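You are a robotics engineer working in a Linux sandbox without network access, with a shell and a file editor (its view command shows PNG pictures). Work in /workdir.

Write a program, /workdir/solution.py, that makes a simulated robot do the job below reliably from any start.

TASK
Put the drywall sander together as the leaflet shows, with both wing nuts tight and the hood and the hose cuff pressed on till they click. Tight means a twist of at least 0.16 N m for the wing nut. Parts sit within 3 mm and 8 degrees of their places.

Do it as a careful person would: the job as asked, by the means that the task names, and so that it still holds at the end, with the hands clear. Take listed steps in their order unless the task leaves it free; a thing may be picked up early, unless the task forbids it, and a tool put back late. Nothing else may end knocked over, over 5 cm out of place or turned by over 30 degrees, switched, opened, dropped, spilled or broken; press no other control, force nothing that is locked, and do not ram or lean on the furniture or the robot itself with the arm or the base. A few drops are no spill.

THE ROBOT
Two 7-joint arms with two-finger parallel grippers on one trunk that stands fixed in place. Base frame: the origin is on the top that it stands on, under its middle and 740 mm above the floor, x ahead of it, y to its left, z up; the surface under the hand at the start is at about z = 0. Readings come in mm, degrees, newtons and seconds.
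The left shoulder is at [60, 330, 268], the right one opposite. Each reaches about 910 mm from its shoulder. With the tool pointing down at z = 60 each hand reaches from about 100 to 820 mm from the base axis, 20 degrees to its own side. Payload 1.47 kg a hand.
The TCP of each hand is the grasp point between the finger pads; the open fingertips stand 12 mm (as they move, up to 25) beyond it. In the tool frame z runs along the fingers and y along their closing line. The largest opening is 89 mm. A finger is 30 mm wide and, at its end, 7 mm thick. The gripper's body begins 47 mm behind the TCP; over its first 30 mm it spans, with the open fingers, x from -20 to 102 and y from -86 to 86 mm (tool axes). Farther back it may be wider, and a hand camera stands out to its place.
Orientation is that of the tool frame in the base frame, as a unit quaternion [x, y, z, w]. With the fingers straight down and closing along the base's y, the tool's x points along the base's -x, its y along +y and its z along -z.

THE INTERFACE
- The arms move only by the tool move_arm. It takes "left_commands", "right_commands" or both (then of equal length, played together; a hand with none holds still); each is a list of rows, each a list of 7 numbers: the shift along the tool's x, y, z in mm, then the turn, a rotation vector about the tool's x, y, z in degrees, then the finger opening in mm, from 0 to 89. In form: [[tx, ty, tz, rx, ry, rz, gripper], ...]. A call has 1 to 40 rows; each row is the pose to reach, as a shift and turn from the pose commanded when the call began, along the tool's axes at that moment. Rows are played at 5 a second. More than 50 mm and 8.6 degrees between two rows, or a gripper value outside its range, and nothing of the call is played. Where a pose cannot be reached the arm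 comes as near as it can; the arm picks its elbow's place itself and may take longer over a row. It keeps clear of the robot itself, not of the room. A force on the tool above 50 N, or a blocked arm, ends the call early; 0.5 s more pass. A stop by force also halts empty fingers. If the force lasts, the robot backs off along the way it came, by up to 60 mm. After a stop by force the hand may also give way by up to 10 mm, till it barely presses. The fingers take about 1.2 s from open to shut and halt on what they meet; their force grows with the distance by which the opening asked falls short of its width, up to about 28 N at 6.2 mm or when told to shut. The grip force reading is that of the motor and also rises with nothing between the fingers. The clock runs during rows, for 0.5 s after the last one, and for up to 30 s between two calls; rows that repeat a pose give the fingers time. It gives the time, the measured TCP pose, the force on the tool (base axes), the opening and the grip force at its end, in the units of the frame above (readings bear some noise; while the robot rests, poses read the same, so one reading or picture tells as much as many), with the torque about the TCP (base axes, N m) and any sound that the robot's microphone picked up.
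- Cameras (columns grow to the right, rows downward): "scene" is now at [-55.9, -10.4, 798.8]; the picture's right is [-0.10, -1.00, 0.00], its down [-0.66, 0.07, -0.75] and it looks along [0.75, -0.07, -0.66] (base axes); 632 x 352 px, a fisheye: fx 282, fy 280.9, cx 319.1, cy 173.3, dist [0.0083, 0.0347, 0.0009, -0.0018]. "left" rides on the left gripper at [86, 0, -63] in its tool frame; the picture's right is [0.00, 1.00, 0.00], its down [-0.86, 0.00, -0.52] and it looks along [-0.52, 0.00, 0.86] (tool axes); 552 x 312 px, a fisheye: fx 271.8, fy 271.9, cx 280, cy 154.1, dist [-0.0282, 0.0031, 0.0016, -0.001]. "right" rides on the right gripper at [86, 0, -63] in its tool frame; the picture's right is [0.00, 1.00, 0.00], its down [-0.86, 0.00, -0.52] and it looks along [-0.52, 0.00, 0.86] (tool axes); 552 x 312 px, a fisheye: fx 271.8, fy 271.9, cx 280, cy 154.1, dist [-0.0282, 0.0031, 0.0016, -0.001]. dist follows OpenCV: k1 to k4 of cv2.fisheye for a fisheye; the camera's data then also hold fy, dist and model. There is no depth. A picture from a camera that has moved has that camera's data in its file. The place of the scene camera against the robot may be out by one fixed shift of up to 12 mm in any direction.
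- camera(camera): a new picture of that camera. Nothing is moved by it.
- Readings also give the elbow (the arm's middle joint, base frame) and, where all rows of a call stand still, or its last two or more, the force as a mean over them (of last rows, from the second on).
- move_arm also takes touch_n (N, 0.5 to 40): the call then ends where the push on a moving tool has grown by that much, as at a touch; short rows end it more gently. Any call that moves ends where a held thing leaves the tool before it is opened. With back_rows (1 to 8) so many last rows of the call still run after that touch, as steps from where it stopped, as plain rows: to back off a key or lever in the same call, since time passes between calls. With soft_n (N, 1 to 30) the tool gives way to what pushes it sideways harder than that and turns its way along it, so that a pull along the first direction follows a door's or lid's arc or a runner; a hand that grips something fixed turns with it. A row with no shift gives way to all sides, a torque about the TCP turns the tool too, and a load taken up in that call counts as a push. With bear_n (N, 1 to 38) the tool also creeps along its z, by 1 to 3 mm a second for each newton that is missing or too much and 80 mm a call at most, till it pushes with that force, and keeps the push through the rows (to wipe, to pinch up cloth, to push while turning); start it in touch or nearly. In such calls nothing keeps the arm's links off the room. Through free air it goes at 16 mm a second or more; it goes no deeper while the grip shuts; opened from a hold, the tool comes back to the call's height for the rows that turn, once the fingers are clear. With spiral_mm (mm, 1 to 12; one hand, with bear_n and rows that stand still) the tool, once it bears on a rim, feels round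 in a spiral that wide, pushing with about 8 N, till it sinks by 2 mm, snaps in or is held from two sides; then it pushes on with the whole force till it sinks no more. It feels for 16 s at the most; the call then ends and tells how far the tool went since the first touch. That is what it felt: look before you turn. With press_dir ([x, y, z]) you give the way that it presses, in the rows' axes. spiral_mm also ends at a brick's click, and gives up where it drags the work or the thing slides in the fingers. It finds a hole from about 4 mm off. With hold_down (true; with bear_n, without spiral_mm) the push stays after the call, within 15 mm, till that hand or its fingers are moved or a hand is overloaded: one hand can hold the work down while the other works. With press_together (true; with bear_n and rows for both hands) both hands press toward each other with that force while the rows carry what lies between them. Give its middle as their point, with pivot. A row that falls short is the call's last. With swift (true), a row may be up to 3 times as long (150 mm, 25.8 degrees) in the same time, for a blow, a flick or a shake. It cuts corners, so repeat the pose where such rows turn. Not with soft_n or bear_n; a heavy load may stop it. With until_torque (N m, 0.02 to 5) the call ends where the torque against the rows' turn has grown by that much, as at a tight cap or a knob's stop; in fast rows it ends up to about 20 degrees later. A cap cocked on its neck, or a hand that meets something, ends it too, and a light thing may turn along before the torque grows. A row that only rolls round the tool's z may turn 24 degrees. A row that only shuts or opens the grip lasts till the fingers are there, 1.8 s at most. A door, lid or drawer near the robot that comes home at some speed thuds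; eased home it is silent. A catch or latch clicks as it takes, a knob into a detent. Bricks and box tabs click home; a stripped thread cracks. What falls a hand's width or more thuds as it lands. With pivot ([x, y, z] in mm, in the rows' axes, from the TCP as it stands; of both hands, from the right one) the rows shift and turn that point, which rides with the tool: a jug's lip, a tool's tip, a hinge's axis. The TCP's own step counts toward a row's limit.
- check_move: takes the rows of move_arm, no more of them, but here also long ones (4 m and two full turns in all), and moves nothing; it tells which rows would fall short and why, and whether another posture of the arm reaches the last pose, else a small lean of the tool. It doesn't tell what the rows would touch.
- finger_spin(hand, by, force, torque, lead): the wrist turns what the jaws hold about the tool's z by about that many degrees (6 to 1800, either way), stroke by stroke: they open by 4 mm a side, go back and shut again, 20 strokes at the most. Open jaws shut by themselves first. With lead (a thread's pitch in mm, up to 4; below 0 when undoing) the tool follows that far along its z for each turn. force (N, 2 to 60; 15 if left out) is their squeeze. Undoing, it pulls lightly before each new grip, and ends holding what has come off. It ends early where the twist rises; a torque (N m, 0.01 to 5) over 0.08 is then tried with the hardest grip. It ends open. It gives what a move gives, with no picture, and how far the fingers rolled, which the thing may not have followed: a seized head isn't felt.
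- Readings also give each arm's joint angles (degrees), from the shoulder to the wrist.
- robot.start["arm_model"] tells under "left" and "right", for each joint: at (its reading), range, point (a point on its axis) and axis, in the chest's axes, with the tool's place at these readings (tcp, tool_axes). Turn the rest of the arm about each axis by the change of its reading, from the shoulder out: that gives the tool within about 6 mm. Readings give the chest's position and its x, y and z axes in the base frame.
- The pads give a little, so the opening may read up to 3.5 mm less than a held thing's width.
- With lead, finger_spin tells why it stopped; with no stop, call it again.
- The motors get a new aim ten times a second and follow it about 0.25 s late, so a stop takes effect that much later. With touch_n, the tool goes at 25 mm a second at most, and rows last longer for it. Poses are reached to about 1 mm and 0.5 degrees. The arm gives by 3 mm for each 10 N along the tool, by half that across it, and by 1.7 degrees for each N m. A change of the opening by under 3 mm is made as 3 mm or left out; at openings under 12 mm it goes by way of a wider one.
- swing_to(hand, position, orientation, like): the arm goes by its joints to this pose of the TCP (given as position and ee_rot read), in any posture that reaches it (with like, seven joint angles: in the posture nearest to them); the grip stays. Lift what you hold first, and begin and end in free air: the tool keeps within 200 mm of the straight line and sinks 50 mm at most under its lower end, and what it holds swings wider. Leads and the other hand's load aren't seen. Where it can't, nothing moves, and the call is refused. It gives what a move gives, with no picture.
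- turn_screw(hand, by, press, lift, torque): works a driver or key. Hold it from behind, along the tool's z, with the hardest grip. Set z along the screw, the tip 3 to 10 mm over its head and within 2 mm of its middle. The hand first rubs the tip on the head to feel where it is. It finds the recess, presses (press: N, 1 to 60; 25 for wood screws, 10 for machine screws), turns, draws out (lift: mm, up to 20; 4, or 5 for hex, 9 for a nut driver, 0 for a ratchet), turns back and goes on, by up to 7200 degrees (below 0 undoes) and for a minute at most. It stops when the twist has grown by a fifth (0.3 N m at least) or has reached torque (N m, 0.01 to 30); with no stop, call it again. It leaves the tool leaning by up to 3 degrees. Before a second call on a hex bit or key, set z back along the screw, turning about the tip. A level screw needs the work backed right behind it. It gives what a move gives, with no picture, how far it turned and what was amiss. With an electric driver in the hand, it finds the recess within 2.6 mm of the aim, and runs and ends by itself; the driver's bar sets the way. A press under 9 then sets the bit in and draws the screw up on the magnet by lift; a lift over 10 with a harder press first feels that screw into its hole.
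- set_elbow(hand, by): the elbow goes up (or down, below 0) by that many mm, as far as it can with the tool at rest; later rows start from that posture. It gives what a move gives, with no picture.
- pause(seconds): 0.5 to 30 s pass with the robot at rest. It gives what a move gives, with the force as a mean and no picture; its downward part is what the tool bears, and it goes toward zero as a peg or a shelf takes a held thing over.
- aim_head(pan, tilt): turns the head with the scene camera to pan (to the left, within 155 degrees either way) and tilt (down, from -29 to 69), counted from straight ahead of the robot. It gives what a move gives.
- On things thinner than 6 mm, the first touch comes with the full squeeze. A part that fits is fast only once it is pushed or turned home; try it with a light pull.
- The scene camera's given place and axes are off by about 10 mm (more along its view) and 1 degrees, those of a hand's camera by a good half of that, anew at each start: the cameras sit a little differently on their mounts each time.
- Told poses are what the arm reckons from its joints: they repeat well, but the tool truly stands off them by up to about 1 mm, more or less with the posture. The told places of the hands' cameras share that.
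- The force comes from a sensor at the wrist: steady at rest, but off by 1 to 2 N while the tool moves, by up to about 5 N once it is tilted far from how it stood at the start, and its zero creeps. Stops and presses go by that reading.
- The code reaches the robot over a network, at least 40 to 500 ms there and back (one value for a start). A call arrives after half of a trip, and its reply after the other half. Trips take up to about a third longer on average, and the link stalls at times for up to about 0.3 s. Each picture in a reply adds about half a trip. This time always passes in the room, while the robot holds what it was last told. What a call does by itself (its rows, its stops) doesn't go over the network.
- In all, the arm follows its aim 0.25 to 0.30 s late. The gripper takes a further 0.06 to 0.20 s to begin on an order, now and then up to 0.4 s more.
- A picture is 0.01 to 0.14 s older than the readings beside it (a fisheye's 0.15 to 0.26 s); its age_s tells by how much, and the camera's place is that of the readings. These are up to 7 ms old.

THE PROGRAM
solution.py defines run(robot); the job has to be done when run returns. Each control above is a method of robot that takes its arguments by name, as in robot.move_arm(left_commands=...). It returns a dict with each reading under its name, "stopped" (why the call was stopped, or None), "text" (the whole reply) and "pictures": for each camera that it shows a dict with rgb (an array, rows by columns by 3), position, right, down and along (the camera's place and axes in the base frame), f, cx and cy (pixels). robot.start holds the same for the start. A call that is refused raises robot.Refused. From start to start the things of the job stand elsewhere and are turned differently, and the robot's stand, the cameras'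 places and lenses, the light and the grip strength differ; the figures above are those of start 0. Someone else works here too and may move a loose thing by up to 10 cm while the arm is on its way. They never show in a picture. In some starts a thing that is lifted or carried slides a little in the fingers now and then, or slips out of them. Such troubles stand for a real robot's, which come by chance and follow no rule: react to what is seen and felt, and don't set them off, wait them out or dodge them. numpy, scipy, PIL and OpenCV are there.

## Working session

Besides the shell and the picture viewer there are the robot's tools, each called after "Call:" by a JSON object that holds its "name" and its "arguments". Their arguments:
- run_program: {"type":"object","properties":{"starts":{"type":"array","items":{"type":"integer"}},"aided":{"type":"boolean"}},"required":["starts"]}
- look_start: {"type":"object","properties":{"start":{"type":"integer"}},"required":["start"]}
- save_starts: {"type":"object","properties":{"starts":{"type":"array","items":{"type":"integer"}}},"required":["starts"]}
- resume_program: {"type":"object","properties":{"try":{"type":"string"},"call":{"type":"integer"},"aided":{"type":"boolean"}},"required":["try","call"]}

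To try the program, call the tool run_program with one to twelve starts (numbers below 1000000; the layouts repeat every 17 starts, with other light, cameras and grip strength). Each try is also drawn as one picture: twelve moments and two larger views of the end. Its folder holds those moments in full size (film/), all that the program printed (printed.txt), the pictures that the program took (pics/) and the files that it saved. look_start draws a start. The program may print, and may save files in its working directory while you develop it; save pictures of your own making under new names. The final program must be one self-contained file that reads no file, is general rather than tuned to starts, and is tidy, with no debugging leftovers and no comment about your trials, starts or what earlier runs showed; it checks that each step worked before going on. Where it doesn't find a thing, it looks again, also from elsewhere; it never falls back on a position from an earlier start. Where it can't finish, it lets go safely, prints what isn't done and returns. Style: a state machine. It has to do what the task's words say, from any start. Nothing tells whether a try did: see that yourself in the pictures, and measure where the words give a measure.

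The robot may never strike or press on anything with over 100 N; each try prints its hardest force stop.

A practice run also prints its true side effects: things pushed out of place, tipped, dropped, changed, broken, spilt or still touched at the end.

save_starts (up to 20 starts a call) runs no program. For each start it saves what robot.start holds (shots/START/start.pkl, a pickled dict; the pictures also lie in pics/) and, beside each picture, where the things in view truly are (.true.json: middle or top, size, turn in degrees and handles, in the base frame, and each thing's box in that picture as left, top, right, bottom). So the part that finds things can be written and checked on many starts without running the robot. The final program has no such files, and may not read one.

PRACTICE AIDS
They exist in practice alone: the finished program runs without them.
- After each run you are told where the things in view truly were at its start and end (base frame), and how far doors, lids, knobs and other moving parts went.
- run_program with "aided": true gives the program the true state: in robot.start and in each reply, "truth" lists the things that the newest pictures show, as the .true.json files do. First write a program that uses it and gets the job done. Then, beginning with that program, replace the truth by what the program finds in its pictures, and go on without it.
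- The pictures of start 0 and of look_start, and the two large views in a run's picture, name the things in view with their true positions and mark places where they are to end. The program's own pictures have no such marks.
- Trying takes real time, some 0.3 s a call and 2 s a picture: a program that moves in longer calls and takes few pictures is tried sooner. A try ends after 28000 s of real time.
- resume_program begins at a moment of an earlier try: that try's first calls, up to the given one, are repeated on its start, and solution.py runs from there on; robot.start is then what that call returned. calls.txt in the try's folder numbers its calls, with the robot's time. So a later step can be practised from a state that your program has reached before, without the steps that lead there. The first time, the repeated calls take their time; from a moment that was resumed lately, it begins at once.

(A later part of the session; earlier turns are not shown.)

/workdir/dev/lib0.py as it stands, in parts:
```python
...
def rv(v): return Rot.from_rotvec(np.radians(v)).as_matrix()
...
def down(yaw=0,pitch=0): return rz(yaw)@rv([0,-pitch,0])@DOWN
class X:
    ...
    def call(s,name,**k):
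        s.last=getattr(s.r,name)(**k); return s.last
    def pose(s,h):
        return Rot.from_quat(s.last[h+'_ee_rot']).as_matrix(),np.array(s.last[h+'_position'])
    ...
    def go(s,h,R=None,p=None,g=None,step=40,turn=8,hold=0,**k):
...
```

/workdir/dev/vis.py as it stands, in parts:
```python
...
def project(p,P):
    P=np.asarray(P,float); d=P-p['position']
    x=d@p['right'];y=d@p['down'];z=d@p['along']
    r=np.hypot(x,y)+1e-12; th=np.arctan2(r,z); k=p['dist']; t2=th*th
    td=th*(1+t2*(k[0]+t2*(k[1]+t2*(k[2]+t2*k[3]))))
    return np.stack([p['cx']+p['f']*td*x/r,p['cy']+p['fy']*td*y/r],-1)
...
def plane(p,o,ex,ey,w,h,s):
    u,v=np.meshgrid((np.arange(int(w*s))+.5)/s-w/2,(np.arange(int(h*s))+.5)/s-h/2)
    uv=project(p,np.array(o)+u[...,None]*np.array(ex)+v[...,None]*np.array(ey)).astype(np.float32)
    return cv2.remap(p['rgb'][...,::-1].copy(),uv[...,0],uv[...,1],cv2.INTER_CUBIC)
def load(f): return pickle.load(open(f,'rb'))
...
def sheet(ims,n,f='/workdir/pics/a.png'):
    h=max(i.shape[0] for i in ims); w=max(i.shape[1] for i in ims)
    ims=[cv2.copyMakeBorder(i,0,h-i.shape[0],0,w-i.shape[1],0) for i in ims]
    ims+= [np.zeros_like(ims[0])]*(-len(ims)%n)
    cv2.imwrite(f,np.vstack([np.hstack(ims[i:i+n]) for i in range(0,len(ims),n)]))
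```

```bash
cd /workdir; cut -c1-420 runs/005_start0/printed.txt | head -42
```

```text
right hand would fall short: row 1, 2 (row 1: joint 1, 7 at its end (1 is at the shoulder); short by 0.0 mm and 5.0 degrees; another posture of the arm reaches the last pose)
['stopped', 'text', 'right hand would fall short', 'pictures']
every row is in reach
every row is in reach
go left [350 450 300] -> [349.6 449.7 300. ] rot err 0.1 F [-0.3, 0.1, -0.1] w 88.8 None []
{'stopped': None, 'time_s': 6.0, 'right_position': [299.9, -200.3, 250.1], 'right_ee_rot': [0.985, -0.174, 0.0, -0.001], 'right_contact_force': [0.3, -0.2, -0.4], 'right_ft_torque': [0.03, 0.06, 0.0], 'right_grip_width': 88.8, 'right_grasp_force': 0.0, 'right_joint angles': [-1.7, -45.5, 23.5, 147.6, 17.1, 76.0, 30.9], 'right_elbow': [-114.1, -304.0, 508.0], 'head pan, tilt': [-5.7, 41.2]}
go right [ 300 -200  200] -> [ 300.3 -199.9  200. ] rot err 0.1 F [0.0, -0.3, 0.2] w 88.8 None []
go right [ 300 -200  200] -> [ 300.2 -199.9  199.9] rot err 0.1 F [0.0, -0.1, 0.2] w 88.8 None []
go right [ 300 -200  200] -> [ 300.2 -199.9  200. ] rot err 0.1 F [0.1, -0.3, 0.1] w 88.8 None []
[300.2, -199.9, 200.0]
0.3 [300.2, -199.9, 200.0] [0.985, -0.173, 0.0, -0.001] 10.9
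0.3 [300.2, -199.9, 200.0] [0.985, -0.173, 0.0, -0.001] 11.8
0.3 [300.2, -199.9, 200.0] [0.985, -0.173, 0.0, -0.001] 12.7
-0.5 [300.2, -199.9, 200.0] [0.985, -0.173, 0.0, -0.001] 13.5
-0.5 [299.3, -199.8, 199.9] [0.985, -0.173, 0.0, -0.001] 14.4
1 [300.3, -200.0, 199.7] [0.985, -0.173, 0.0, -0.001] 15.3
1 [301.0, -201.3, 199.9] [0.985, -0.173, 0.0, -0.001] 16.2
go right [240 -10  50] -> [241.   -9.8  48.5] rot err 0.3 F [0.1, -0.1, -0.3] w 88.8 None []
go right [240 -10   0] -> [240.1  -9.6  12.3] rot err 0.3 F [0.0, 0.0, 0.3] w 88.8 stopped in row 12 (right hand): the force on the tool changed by as much as was asked; the commanded pose now lies on the row's line, as far along as the tool got []
[-44.9, -27.5, 112.2, 146.3, 50.3, 33.5, 114.5]
go right [240 -10  50] -> [240.5 -10.6  50.1] rot err 0.6 F [0.0, 0.0, 0.2] w 88.8 None []
go right [240 -10  50] -> [239.8 -10.4  49.5] rot err 0.3 F [0.0, -0.1, 0.1] w 0.0 None []
go right [240 -10   0] -> [239.5  -9.7  24.5] rot err 0.3 F [0.1, -0.2, 0.4] w 0.0 stopped in row 9 (right hand): the force on the tool changed by as much as was asked; the commanded pose now lies on the row's line, as far along as the tool got []
[-40.9, -25.9, 107.5, 146.9, 47.0, 34.5, 116.9]
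go right [240 -10  50] -> [240.6 -10.3  49.4] rot err 0.1 F [-0.2, -0.2, 0.0] w 0.0 None []
go right [240 -10  50] -> [239.7 -10.1  50.7] rot err 0.2 F [0.2, -0.2, 0.0] w 40.1 None []
go right [240 -10   0] -> [240.  -10.3  24.2] rot err 0.2 F [0.0, -0.6, 1.2] w 40.1 stopped in row 9 (right hand): the force on the tool changed by as much as was asked; the commanded pose now lies on the row's line, as far along as the tool got []
[-41.0, -25.4, 107.7, 147.3, 47.3, 33.8, 116.5]
go right [240 -10  50] -> [240.2  -9.9  49.3] rot err 0.1 F [0.2, -0.2, -0.1] w 40.1 None []
go right [240 -10  50] -> [240.   -9.6  50.6] rot err 0.5 F [-0.1, -0.5, 0.2] w 40.1 None []
go right [240 -10   0] -> [239.7  -9.7  27.7] rot err 0.2 F [-1.0, -0.6, 1.9] w 40.1 stopped in row 8 (right hand): the force on the tool changed by as much as was asked; the commanded pose now lies on the row's line, as far along as the tool got []
[-5.8, 9.3, 70.4, 159.0, 52.4, 0.2, 100.6]
go right [240 -10  50] -> [240.1 -10.5  50.3] rot err 0.2 F [0.0, -0.4, 0.1] w 40.1 None []
go right [240 -10  50] -> [239.6 -10.1  49.9] rot err 0.5 F [0.1, -0.3, -0.1] w 40.1 None []
go right [240 -10   0] -> [240.2  -9.3  28.5] rot err 0.3 F [-0.3, 0.1, 0.8] w 40.1 stopped in row 8 (right hand): the force on the tool changed by as much as was asked; the commanded pose now lies on the row's line, as far along as the tool got []
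[-50.7, -48.2, 113.9, 122.8, 31.3, 69.2, 130.7]
go right [240 -10  50] -> [239.8 -11.   49.6] rot err 0.0 F [0.2, -0.4, 0.2] w 40.1 None []
go right [240 -10  50] -> [240.5  -9.5  50.3] rot err 0.1 F [0.0, -0.1, -0.2] w 40.1 None []
go right [240 -10   0] -> [239.6  -9.   28. ] rot err 0.1 F [-0.4, 0.4, 1.3] w 40.1 stopped in row 8 (right hand): the force on the tool changed by as much as was asked; the commanded pose now lies on the row's line, as far along as the tool got []
[-57.3, -58.1, 118.6, 108.9, 25.8, 84.4, 133.8]
go right [240 -10  50] -> [239.7 -10.4  49.6] rot err 0.1 F [0.0, -0.3, 0.3] w 40.1 None []
go right [240 -10  50] -> [240.4  -9.6  50.1] rot err 0.4 F [0.1, -0.3, -0.1] w 40.1 None []
```

```bash
cd /workdir/dev; python3 - <<'E'
from vis import *
D='../runs/005_start0/'
ims=[]
def grid(im,s,o,step=20):
    h,w=im.shape[:2]
    for v in range(-400,401,step):
        x=int(w/2+v*s); y=int(h/2+(o-v)*s)
        cv2.line(im,(x,0),(x,6),(0,255,255),1); cv2.line(im,(0,y),(6,y),(0,255,255),1)
        if v%(2*step)==0: cv2.putText(im,str(v),(x-10,18),0,.35,(0,255,255)); cv2.putText(im,str(v),(8,y+4),0,.35,(0,255,255))
    return im
for n in ['g0','g1','g3']:
    p=load(D+n+'.pkl'); ims.append(grid(plane(p,[300,0,230],[-1,0,0],[0,0,-1],200,160,2.5),2.5,30,10))
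p=load(D+'g5.pkl'); ims.append(grid(plane(p,[300,0,330],[-1,0,0],[0,0,-1],500,400,1),1,130))
for n in ['g4','g6']: ims.append(load(D+n+'.pkl')['rgb'][...,::-1].copy())
sheet(ims,3)
E
```

```text
(no output)
```

View /workdir/pics/a.png

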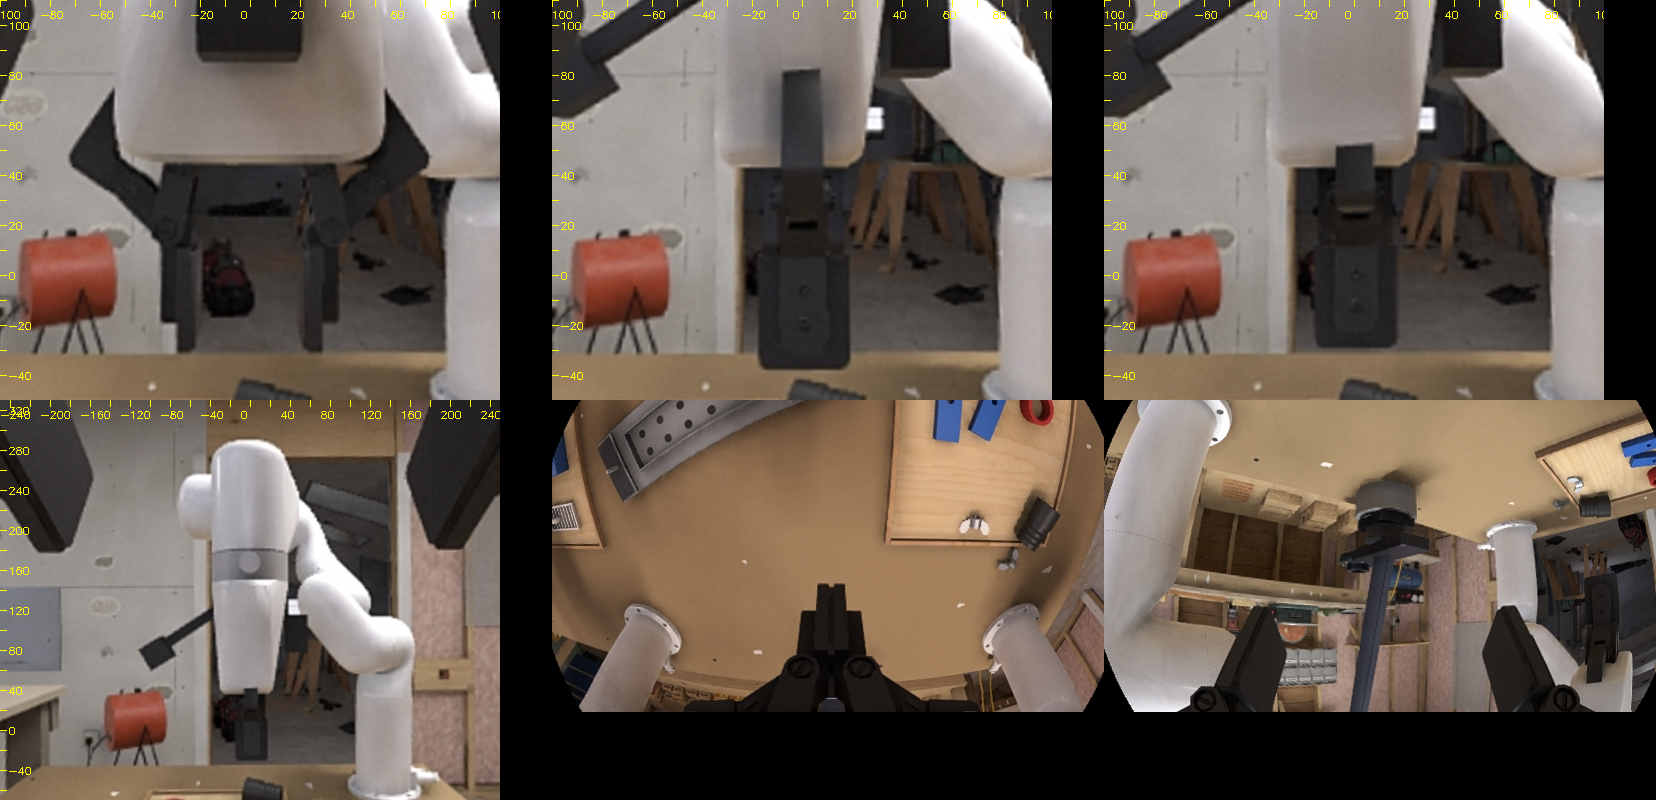

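```bash
cd /workdir/dev; cat > cal0.py <<'E'
from vis import *
from scipy.spatial.transform import Rotation as Rot
from scipy.optimize import least_squares
D='../runs/004_start0/'
def corr(p,c):
    Rt,pt=p['tool']; q=dict(p); R=Rt@Rot.from_rotvec(np.radians(c[3:6])).as_matrix()@Rt.T
    q['position']=p['position']+Rt@c[:3]
    for k in('right','down','along'): q[k]=R@p[k]
    return q
def ax(y): y=np.radians(y); return np.array([np.cos(y),np.sin(y),0]),np.array([-np.sin(y),np.cos(y),0])
if __name__=='__main__':
    obs=[]
    ex,ey=ax(-70)
    for n in['plate_0','plate_1','plate_2','stud_0','stud_1','stud_2']:
        p=load(D+n+'.pkl'); im=plane(p,[397,150,12],ex,ey,160,60,5).mean(2)
        d=cv2.medianBlur(im.astype(np.uint8),111).astype(float); m=(im<.72*d).astype(np.uint8)
        k,l,st,ce=cv2.connectedComponentsWithStats(m)
        for i in range(1,k):
            if 35*25<st[i,4]<90*25 and max(st[i,2],st[i,3])<60 and min(st[i,2],st[i,3])>35:
                u,v=(ce[i]+.5)/5-[80,30]; a=round(u/28); 
                obs.append((p,a,np.sign(v),project(p,np.array([397,150,12])+u*ex+v*ey)))
        print(n,len(obs))
    def res(x):
        ex,ey=ax(x[8]); 
        return np.r_[np.concatenate([project(corr(p,x),np.array([x[6],x[7],x[9]])+a*x[10]*ex+b*x[11]*ey)-uv for p,a,b,uv in obs]),x[:3]/30,x[3:6]/3]
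    r=least_squares(res,[0,0,0,0,0,0,397,150,-70,12,28,12]); print(r.x.round(2),r.fun.std())
    np.save('cal_r.npy',r.x)
    x=r.x; ex,ey=ax(x[8]); c=np.array([x[6],x[7],0])
    def grid(im,s,step=10):
        h,w=im.shape[:2]
        for v in range(-400,401,step):
            X=int(round(w/2+v*s-.5)); y=int(round(h/2+v*s-.5))
            for t in range(0,max(h,w),int(step*s)//2):
                pass
            cv2.line(im,(X,0),(X,8),(0,255,255),1); cv2.line(im,(0,y),(8,y),(0,255,255),1)
            cv2.putText(im,str(v),(X-10,20),0,.35,(0,255,255)); cv2.putText(im,str(v),(10,y+4),0,.35,(0,255,255))
        return im
    P=lambda n: corr(load(D+n+'.pkl'),x)
    a=grid(plane(P('plate_0'),c+[0,0,x[9]],ex,-ey,300,100,5),5)
    b=grid(plane(P('stud_0'),c+ex*100+[0,0,x[9]],ex,-ey,100,80,5),5)
    d=grid(plane(P('stud_1'),c+ex*100+[0,0,20],ex,[0,0,-1],100,80,5),5)
    e=grid(plane(P('stud_2'),c+ex*124+[0,0,20],ey,[0,0,-1],100,80,5),5)
    cv2.imwrite('../pics/a.png',cv2.convertScaleAbs(np.vstack([a,np.hstack([b,d,e])]),alpha=1.5))
E
python3 cal0.py
```

```text
plate_0 10
plate_1 20
plate_2 31
stud_0 41
stud_1 46
stud_2 56
[ 4.0600e+00  9.2000e-01 -9.9800e+00 -1.6000e-01 -5.2000e-01  3.8000e-01
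  3.9622e+02  1.5027e+02 -6.9730e+01  1.4050e+01  2.9900e+01  1.1970e+01] 0.6495146891885548
```

View /workdir/pics/a.png

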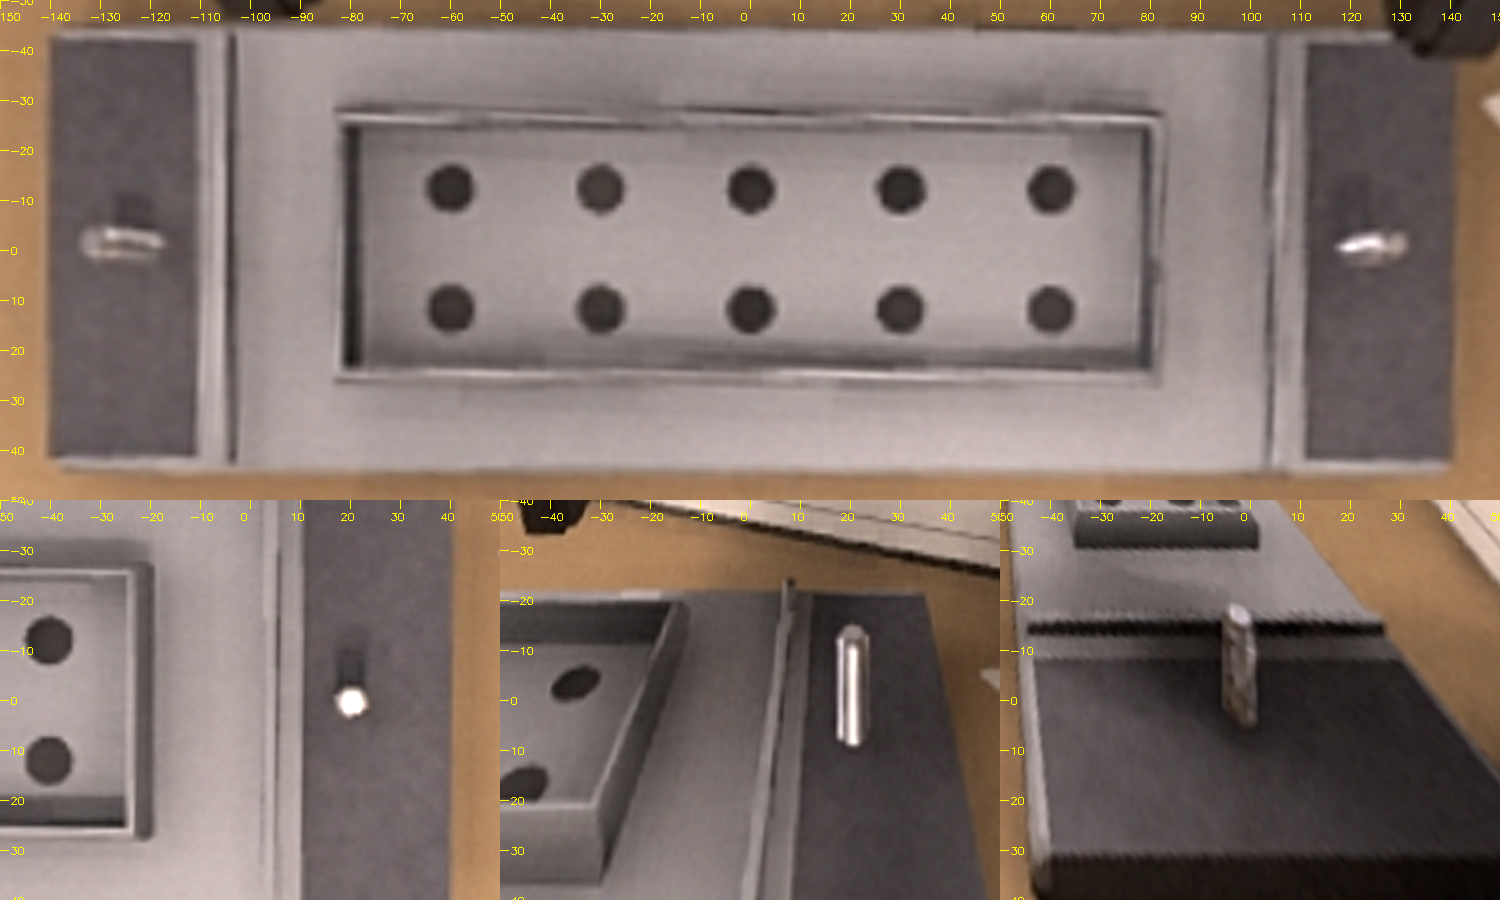

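```bash
cd /workdir; cat > dev/e1.py <<'E'
import time,re
def run(robot):
    x=X(robot); msgs={}
    def chk(h,poses):
        R0,p0=x.pose(h)
        rows=[[*map(float,R0.T@(np.array(p)-p0)),*map(float,np.degrees(Rot.from_matrix(R0.T@R).as_rotvec())),46.] for R,p in poses]
        o=robot.check_move(**{h+'_commands':rows}); t=o['text']
        msgs.setdefault(re.sub(r'[-\d.]+','#',t),t)
        return 'Y' if 'every row' in t else 'p' if 'another posture of the arm reaches' in t else '.'
    for h in('right','left'):
        if h=='right':
            x.call('swing_to',hand='right',position=[300,-200,200],orientation=list(map(float,Rot.from_matrix(down(200)).as_quat())),like=[28,-30,0,130,0,70,0])
        else:
            x.go('right',down(120),[350,-500,300])
            x.call('swing_to',hand='left',position=[250,0,200],orientation=list(map(float,Rot.from_matrix(down(130)).as_quat())),like=[50,-10,0,110,0,70,0])
        print(x.last[h+'_joint angles'])
        t0=time.time()
        for p in ([132,-266,27],[177,-320,27],[147,-211,27]):
            s=''
            for pitch in(0,-30):
                for yaw in range(0,360,45):
                    R=down(yaw,pitch); s+=chk(h,[(R,np.array(p)-R[:,2]*60),(R,p)])
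                s+=' '
            print(h,p,s,round(time.time()-t0,1))
    for m in msgs.values(): print(m[:330])
E
cat dev/lib0.py dev/e1.py > solution.py
```

```text
(no output)
```

Call:
{"name": "run_program", "arguments": {"starts": [16], "aided": true}}

```text
start 16: the program ran to its end; ended at 27 s after 99 calls; force stops 0; side effects: none; picture: runs/006_start16/film.png
truly, at the start (base frame, mm): sander plate middle [221.0, 121.0, 17.0], turned 68.0 degrees; clamp bar middle [300.0, -120.0, 11.0], turned -88.0 degrees; dust grid middle [208.0, 438.0, 17.0], turned -85.0 degrees; clamp bar middle [302.0, -190.0, 11.0], turned -88.0 degrees; suction ring middle [335.0, -261.0, 15.0], turned 129.0 degrees; wing nut middle [132.0, -266.0, 9.0], turned 131.0 degrees; sander hood middle [312.0, 447.0, 46.0], turned -85.0 degrees; wing nut middle [158.0, -143.0, 13.0], turned 6.0 degrees; hose cuff middle [210.0, -268.0, 36.0], turned -88.0 degrees; sander leaflet middle [505.0, 78.0, 133.0], turned -87.0 degrees; sander hood board middle [267.0, 443.0, 6.0], turned -85.0 degrees; sander parts board middle [257.0, -191.0, 6.0], turned -88.0 degrees; finishing trowel middle [770.0, -250.0, 174.0], turned -90.0 degrees
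truly, at the end (base frame, mm): sander plate middle [221.0, 121.0, 17.0], turned 68.0 degrees; clamp bar middle [300.0, -120.0, 11.0], turned -88.0 degrees; dust grid middle [208.0, 438.0, 17.0], turned -85.0 degrees; clamp bar middle [302.0, -190.0, 11.0], turned -88.0 degrees; suction ring middle [335.0, -261.0, 15.0], turned 129.0 degrees; wing nut middle [132.0, -266.0, 9.0], turned 131.0 degrees; sander hood middle [312.0, 447.0, 46.0], turned -85.0 degrees; wing nut middle [158.0, -143.0, 13.0], turned 6.0 degrees; hose cuff middle [210.0, -268.0, 36.0], turned -88.0 degrees; sander parts board middle [257.0, -191.0, 6.0], turned -88.0 degrees; sander leaflet middle [505.0, 78.0, 133.0], turned -87.0 degrees
; no clear posture reaches the last pose from here)
right hand would fall short: row 2 (row 2: the arm would meet the robot's body; short by 58.0 mm and 0.0 degrees; no clear posture reaches the last pose from here; it does with the tool turned by [-11.0, 11.0, 0.0] degrees about the base axes)
right hand would fall short: row 1, 2 (row 1: joint 2, 4, 7 at its end (1 is at the shoulder); short by 29.0 mm and 20.0 degrees; no clear posture reaches the last pose from here)
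right hand would fall short: row 1, 2 (row 1: joint 4 at its end (1 is at the shoulder); short by 138.0 mm and 23.0 degrees; no clear posture reaches the last pose from here)
right hand would fall short: row 2 (row 2: joint 2, 4 at its end (1 is at the shoulder); short by 61.0 mm and 0.0 degrees; another posture of the arm reaches the last pose)
right hand would fall short: row 1, 2 (row 1: joint 4, 7 at its end (1 is at the shoulder); short by 14.0 mm and 7.0 degrees; another posture of the arm reaches the last pose)
right hand would fall short: row 1, 2 (row 1: the arm would meet the robot's body; short by 10.0 mm and 3.0 degrees; no clear posture reaches the last pose from here; it does with the tool turned by [-15.0, 0.0, 0.0] degrees about the base axes)
right hand would fall short: row 2 (row 2: joint 2, 4 at its end (1 is at the shoulder); short by 58.0 mm and 1.0 degrees; no clear posture reaches the last pose from here; it does with the tool turned by [-11.0, 11.0, 0.0] degrees about the base axes)
every row is in reach
left hand would fall short: row 1, 2 (row 1: the arm would meet the other arm; short by 154.0 mm and 64.0 degrees; no clear posture reaches the last pose from here)
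left hand would fall short: row 1, 2 (row 1: the arm would meet the other arm; short by 98.0 mm and 30.0 degrees; no clear posture reaches the last pose from here; it does with the tool turned by [-30.0, 0.0, 0.0] degrees about the base axes)
left hand would fall short: row 2 (row 2: the arm would meet the robot's body; short by 47.0 mm and 0.0 degrees; no clear posture reaches the last pose from here)
left hand would fall short: row 1, 2 (row 1: the arm would meet the robot's body; short by 34.0 mm and 3.0 degrees; no clear posture reaches the last pose from here)
left hand would fall short: row 2 (row 2: the arm would meet the robot's body; short by 13.0 mm and 0.0 degrees; no clear posture reaches the last pose from here; it does with the tool turned by [-9.0, 11.0, 5.0] degrees about the base axes)
```

```bash
cd /workdir; head -12 runs/006_start16/printed.txt
```

```text
[4.3, -42.1, 21.5, 154.9, 15.6, 66.1, -5.7]
right [132, -266, 27] ........ ........  12.9
right [177, -320, 27] ........ ........  22.7
right [147, -211, 27] p.p.ppp. YYYY....  31.5
go right [ 350 -500  300] -> [ 351.4 -499.9  300.6] rot err 0.4 F [-0.2, 0.1, 0.6] w 88.9 None []
[52.8, -15.2, 6.8, 137.4, 2.2, 57.9, 8.1]
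left [132, -266, 27] ........ ........  11.0
left [177, -320, 27] ........ ........  22.5
left [147, -211, 27] ........ YYYY....  33.0
right hand would fall short: row 1, 2 (row 1: the arm would meet the robot's body; short by 74.0 mm and 56.0 degrees; no clear posture reaches the last pose from here)
right hand would fall short: row 1, 2 (row 1: joint 4, 7 at its end (1 is at the shoulder); short by 51.0 mm and 37.0 degrees; no clear posture reaches the last pose from here)
right hand would fall short: row 1, 2 (row 1: joint 2, 4 at its end (1 is at the shoulder); short by 44.0 mm and 5.0 degrees; no clear posture reaches the last pose from here; it does with the tool turned by [-30.0, 0.0, 0.0] degrees about the base axes)
```

```bash
cd /workdir/dev; cat > kin0.py <<'E'
import numpy as np,pickle
from lib0 import *
S=pickle.load(open('../shots/0/start.pkl','rb'))
class K:
    def __init__(s,m):
        s.at=np.array(m['at']); s.rng=np.array(m['range']); s.pt=np.array(m['point'])+[0,0,268]; s.ax=np.array(m['axis']); s.ax/=np.linalg.norm(s.ax,axis=1)[:,None]
        s.p=np.array(m['tcp'])+[0,0,268]; s.R=Rot.from_matrix(np.array(m['tool_axes']).T).as_matrix()
    def fk(s,q):
        R=np.eye(3);t=np.zeros(3);P=[];A=[]
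        for i in range(7):
            P.append(R@s.pt[i]+t);A.append(R@s.ax[i])
            r=rv(s.ax[i]*(q[i]-s.at[i])); t=t+R@(s.pt[i]-r@s.pt[i]); R=R@r
        return R@s.R,R@s.p+t,np.array(P),np.array(A)
    def track(s,q,R1,p1,n=30,w=np.ones(7)):
        q=np.array(q,float); R0,p0,_,_=s.fk(q); wv=Rot.from_matrix(R1@R0.T).as_rotvec()
        for i in range(1,n+1):
            Rt=Rot.from_rotvec(wv*i/n).as_matrix()@R0; pt=p0+(np.array(p1)-p0)*i/n
            for _ in range(3):
                R,p,P,A=s.fk(q); J=np.r_[np.cross(A,p-P).T/1000,A.T]*w
                q+=np.degrees(w*(np.linalg.pinv(J)@np.r_[(pt-p)/1000,Rot.from_matrix(Rt@R.T).as_rotvec()]))
        return q
if __name__=='__main__':
    np.set_printoptions(precision=1,suppress=True)
    k=K(S['arm_model']['right'])
    q=[-1.7,-45.5,23.5,147.6,17.1,76,30.9]; print(k.fk(q)[1:3])
    q=k.track(q,down(160),[300,-200,200]); q=k.track(q,down(90),[240,-10,50]); q=k.track(q,down(90),[240,-10,12]);print(q)
    q=[-44.9,-27.5,112.2,146.3,50.3,33.5,114.5];print(k.fk(q)[1:3])
    q=[-41.0, -25.4, 107.7, 147.3, 47.3, 33.8, 116.5]
    print(k.track(q,down(90,20),[240,-10,28]),[-5.8, 9.3, 70.4, 159.0, 52.4, 0.2, 100.6])
    print(k.track([36.7, -7.8, 4.3, 114.9, 0.6, 72.8, -139.1],down(),[350,-250,300]),[28.4, -36.0, -9.7, 136.5, -5.8, 79.1, -158.3])
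    print(k.fk([0,0,0,180,0,0,0])); 
    k=K(S['arm_model']['left']);print(k.fk([0,0,0,180,0,0,0])[1:])
E
python3 kin0.py
```

```text
(array([ 299.6, -199.9,  250.3]), array([[  60. , -330. ,  268. ],
       [  60. , -330. ,  268. ],
       [-148.9, -323.8,  473.4],
       [-114.5, -303.8,  507.7],
       [ 224.9, -214.6,  497. ],
       [ 224.9, -214.6,  497. ],
       [ 299.6, -200. ,  400.1]]))
[-44.5 -27.9 112.  146.5  51.7  33.5 113.4]
(array([240.4,  -9.3,  12.8]), array([[  60. , -330. ,  268. ],
       [  60. , -330. ,  268. ],
       [ -35.8, -234.5,  527.9],
       [ -14. , -187.7,  518.7],
       [ 171. ,  -39.3,  259.8],
       [ 171. ,  -39.3,  259.8],
       [ 240.3,   -8.4,  162.6]]))
[-52.6  -8.8 119.5 154.5  82.   15.   79.2] [-5.8, 9.3, 70.4, 159.0, 52.4, 0.2, 100.6]
[  28.2  -35.9   -9.6  136.4   -5.7   79.1 -158.6] [28.4, -36.0, -9.7, 136.5, -5.8, 79.1, -158.3]
(array([[ 1., -0.,  0.],
       [-0., -1., -0.],
       [ 0.,  0., -1.]]), array([ 266.1, -330.1,  -28.3]), array([[  60. , -330. ,  268. ],
       [  60. , -330. ,  268. ],
       [  60. , -330. ,  561. ],
       [ 112.5, -330. ,  561. ],
       [ 190.1, -330. ,  218.5],
       [ 190.1, -330. ,  218.5],
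       [ 266.1, -330. ,  121.5]]), array([[ 0.,  0.,  1.],
       [ 0.,  1.,  0.],
       [ 0.,  0.,  1.],
       [ 0.,  1., -0.],
       [ 0.,  0., -1.],
       [ 0.,  1., -0.],
       [ 0., -0., -1.]]))
(array([266. , 329.9, -28.2]), array([[ 60. , 330. , 268. ],
       [ 60. , 330. , 268. ],
       [ 60. , 330. , 561. ],
       [112.6, 330. , 561. ],
       [190. , 330. , 218.6],
       [190. , 330. , 218.6],
       [266. , 329.9, 121.6]]), array([[ 0.,  0., -1.],
       [-0.,  1.,  0.],
       [-0., -0., -1.],
       [ 0.,  1., -0.],
       [-0.,  0.,  1.],
       [ 0.,  1.,  0.],
       [-0.,  0.,  1.]]))
```

```bash
cd /workdir/dev; python3 - <<'E'
from vis import *
import json
from cal0 import ax
np.set_printoptions(precision=2,suppress=True,linewidth=200)
ims=[]
for i in range(17):
    S=load(f'../shots/{i}/start.pkl')
    for c in('right','left'):
        p=S['pictures'][c]; T=json.load(open(f'../shots/{i}/pics/000_{c}.true.json'))['things']
        L=np.log(cv2.GaussianBlur(p['rgb'].astype(np.float32),(0,0),1.0)+4)
        out=[]
        def at(P):
            u,v=project(p,P)
            if 40<u<510 and 2<v<190: l=L[int(v),int(u)]; return f'{l[0]-l[2]:.2f}/{l[0]-l[1]:.2f}/{np.exp(l[1]):.0f}'
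        for t in T:
            if 'yaw' not in t: continue
            ex,ey=ax(t['yaw']); C=np.array(t['centre'])
            P={'sander plate':[('plate',C+ex*93),('table',C+ey*70-[0,0,17])],'sander parts board':[('board',C+ex*-60+ey*-30)],'sander hood board':[('board',C+ex*-100)],'sander leaflet':[('leaf',C+[-60,-200*0,-70])],'hose cuff':[('cuff',C)]}.get(t['name'],[])
            for n,q in P:
                a=at(q)
                if a: out.append(n+' '+a)
        if i%2==0 or i>12: print(i,c[0],p['rgb'].shape[:2],round(p['f']),' | '.join(out))
        if c=='right' and i in(1,2,5,8,12,13,14,15,16): ims.append(p['rgb'][...,::-1].copy())
sheet(ims,3)
E
```

```text
0 r (312, 552) 272 plate 0.10/0.09/103 | table 0.60/0.27/103 | cuff 0.13/0.10/56 | board 0.50/0.22/166
0 l (312, 552) 272 plate -0.04/-0.01/144 | table 0.45/0.18/147 | board 0.38/0.16/133 | leaf 0.05/0.04/62
2 r (312, 552) 272 leaf 0.05/-0.00/205
2 l (312, 552) 272 leaf -0.26/-0.09/87 | board 0.36/0.13/202
4 r (312, 552) 272 leaf 0.12/0.05/209
4 l (312, 552) 272 table 0.39/0.11/136 | leaf -0.01/-0.03/91 | board -0.72/-0.29/123 | board 0.32/0.10/178
6 r (312, 552) 272 
6 l (312, 552) 272 leaf 0.14/0.07/51 | board 0.43/0.16/177
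8 r (312, 552) 272 leaf 0.12/0.05/210
8 l (312, 552) 272 leaf 0.13/0.06/50
10 r (312, 552) 272 table 0.55/0.22/122 | leaf 0.17/0.08/169
10 l (312, 552) 272 table 0.49/0.18/116 | board 0.43/0.15/168 | leaf 0.12/0.05/39
12 r (312, 552) 272 plate -0.08/-0.05/147 | table 0.39/0.13/156
12 l (312, 552) 272 plate 0.00/0.01/152 | leaf 0.13/0.08/50 | board 0.36/0.14/184
13 r (312, 552) 272 leaf 0.14/0.07/72
13 l (312, 552) 272 leaf 0.12/0.05/188
14 r (312, 552) 272 leaf 0.10/0.07/75
14 l (312, 552) 272 leaf 0.14/0.05/231
15 r (312, 552) 272 plate -0.01/-0.00/88 | table 0.47/0.18/131 | leaf 0.02/0.02/49
15 l (312, 552) 272 plate 0.02/0.03/131 | leaf 0.13/0.07/124
16 r (312, 552) 272 leaf 0.07/0.02/170
16 l (312, 552) 272 leaf -0.07/-0.01/69
```

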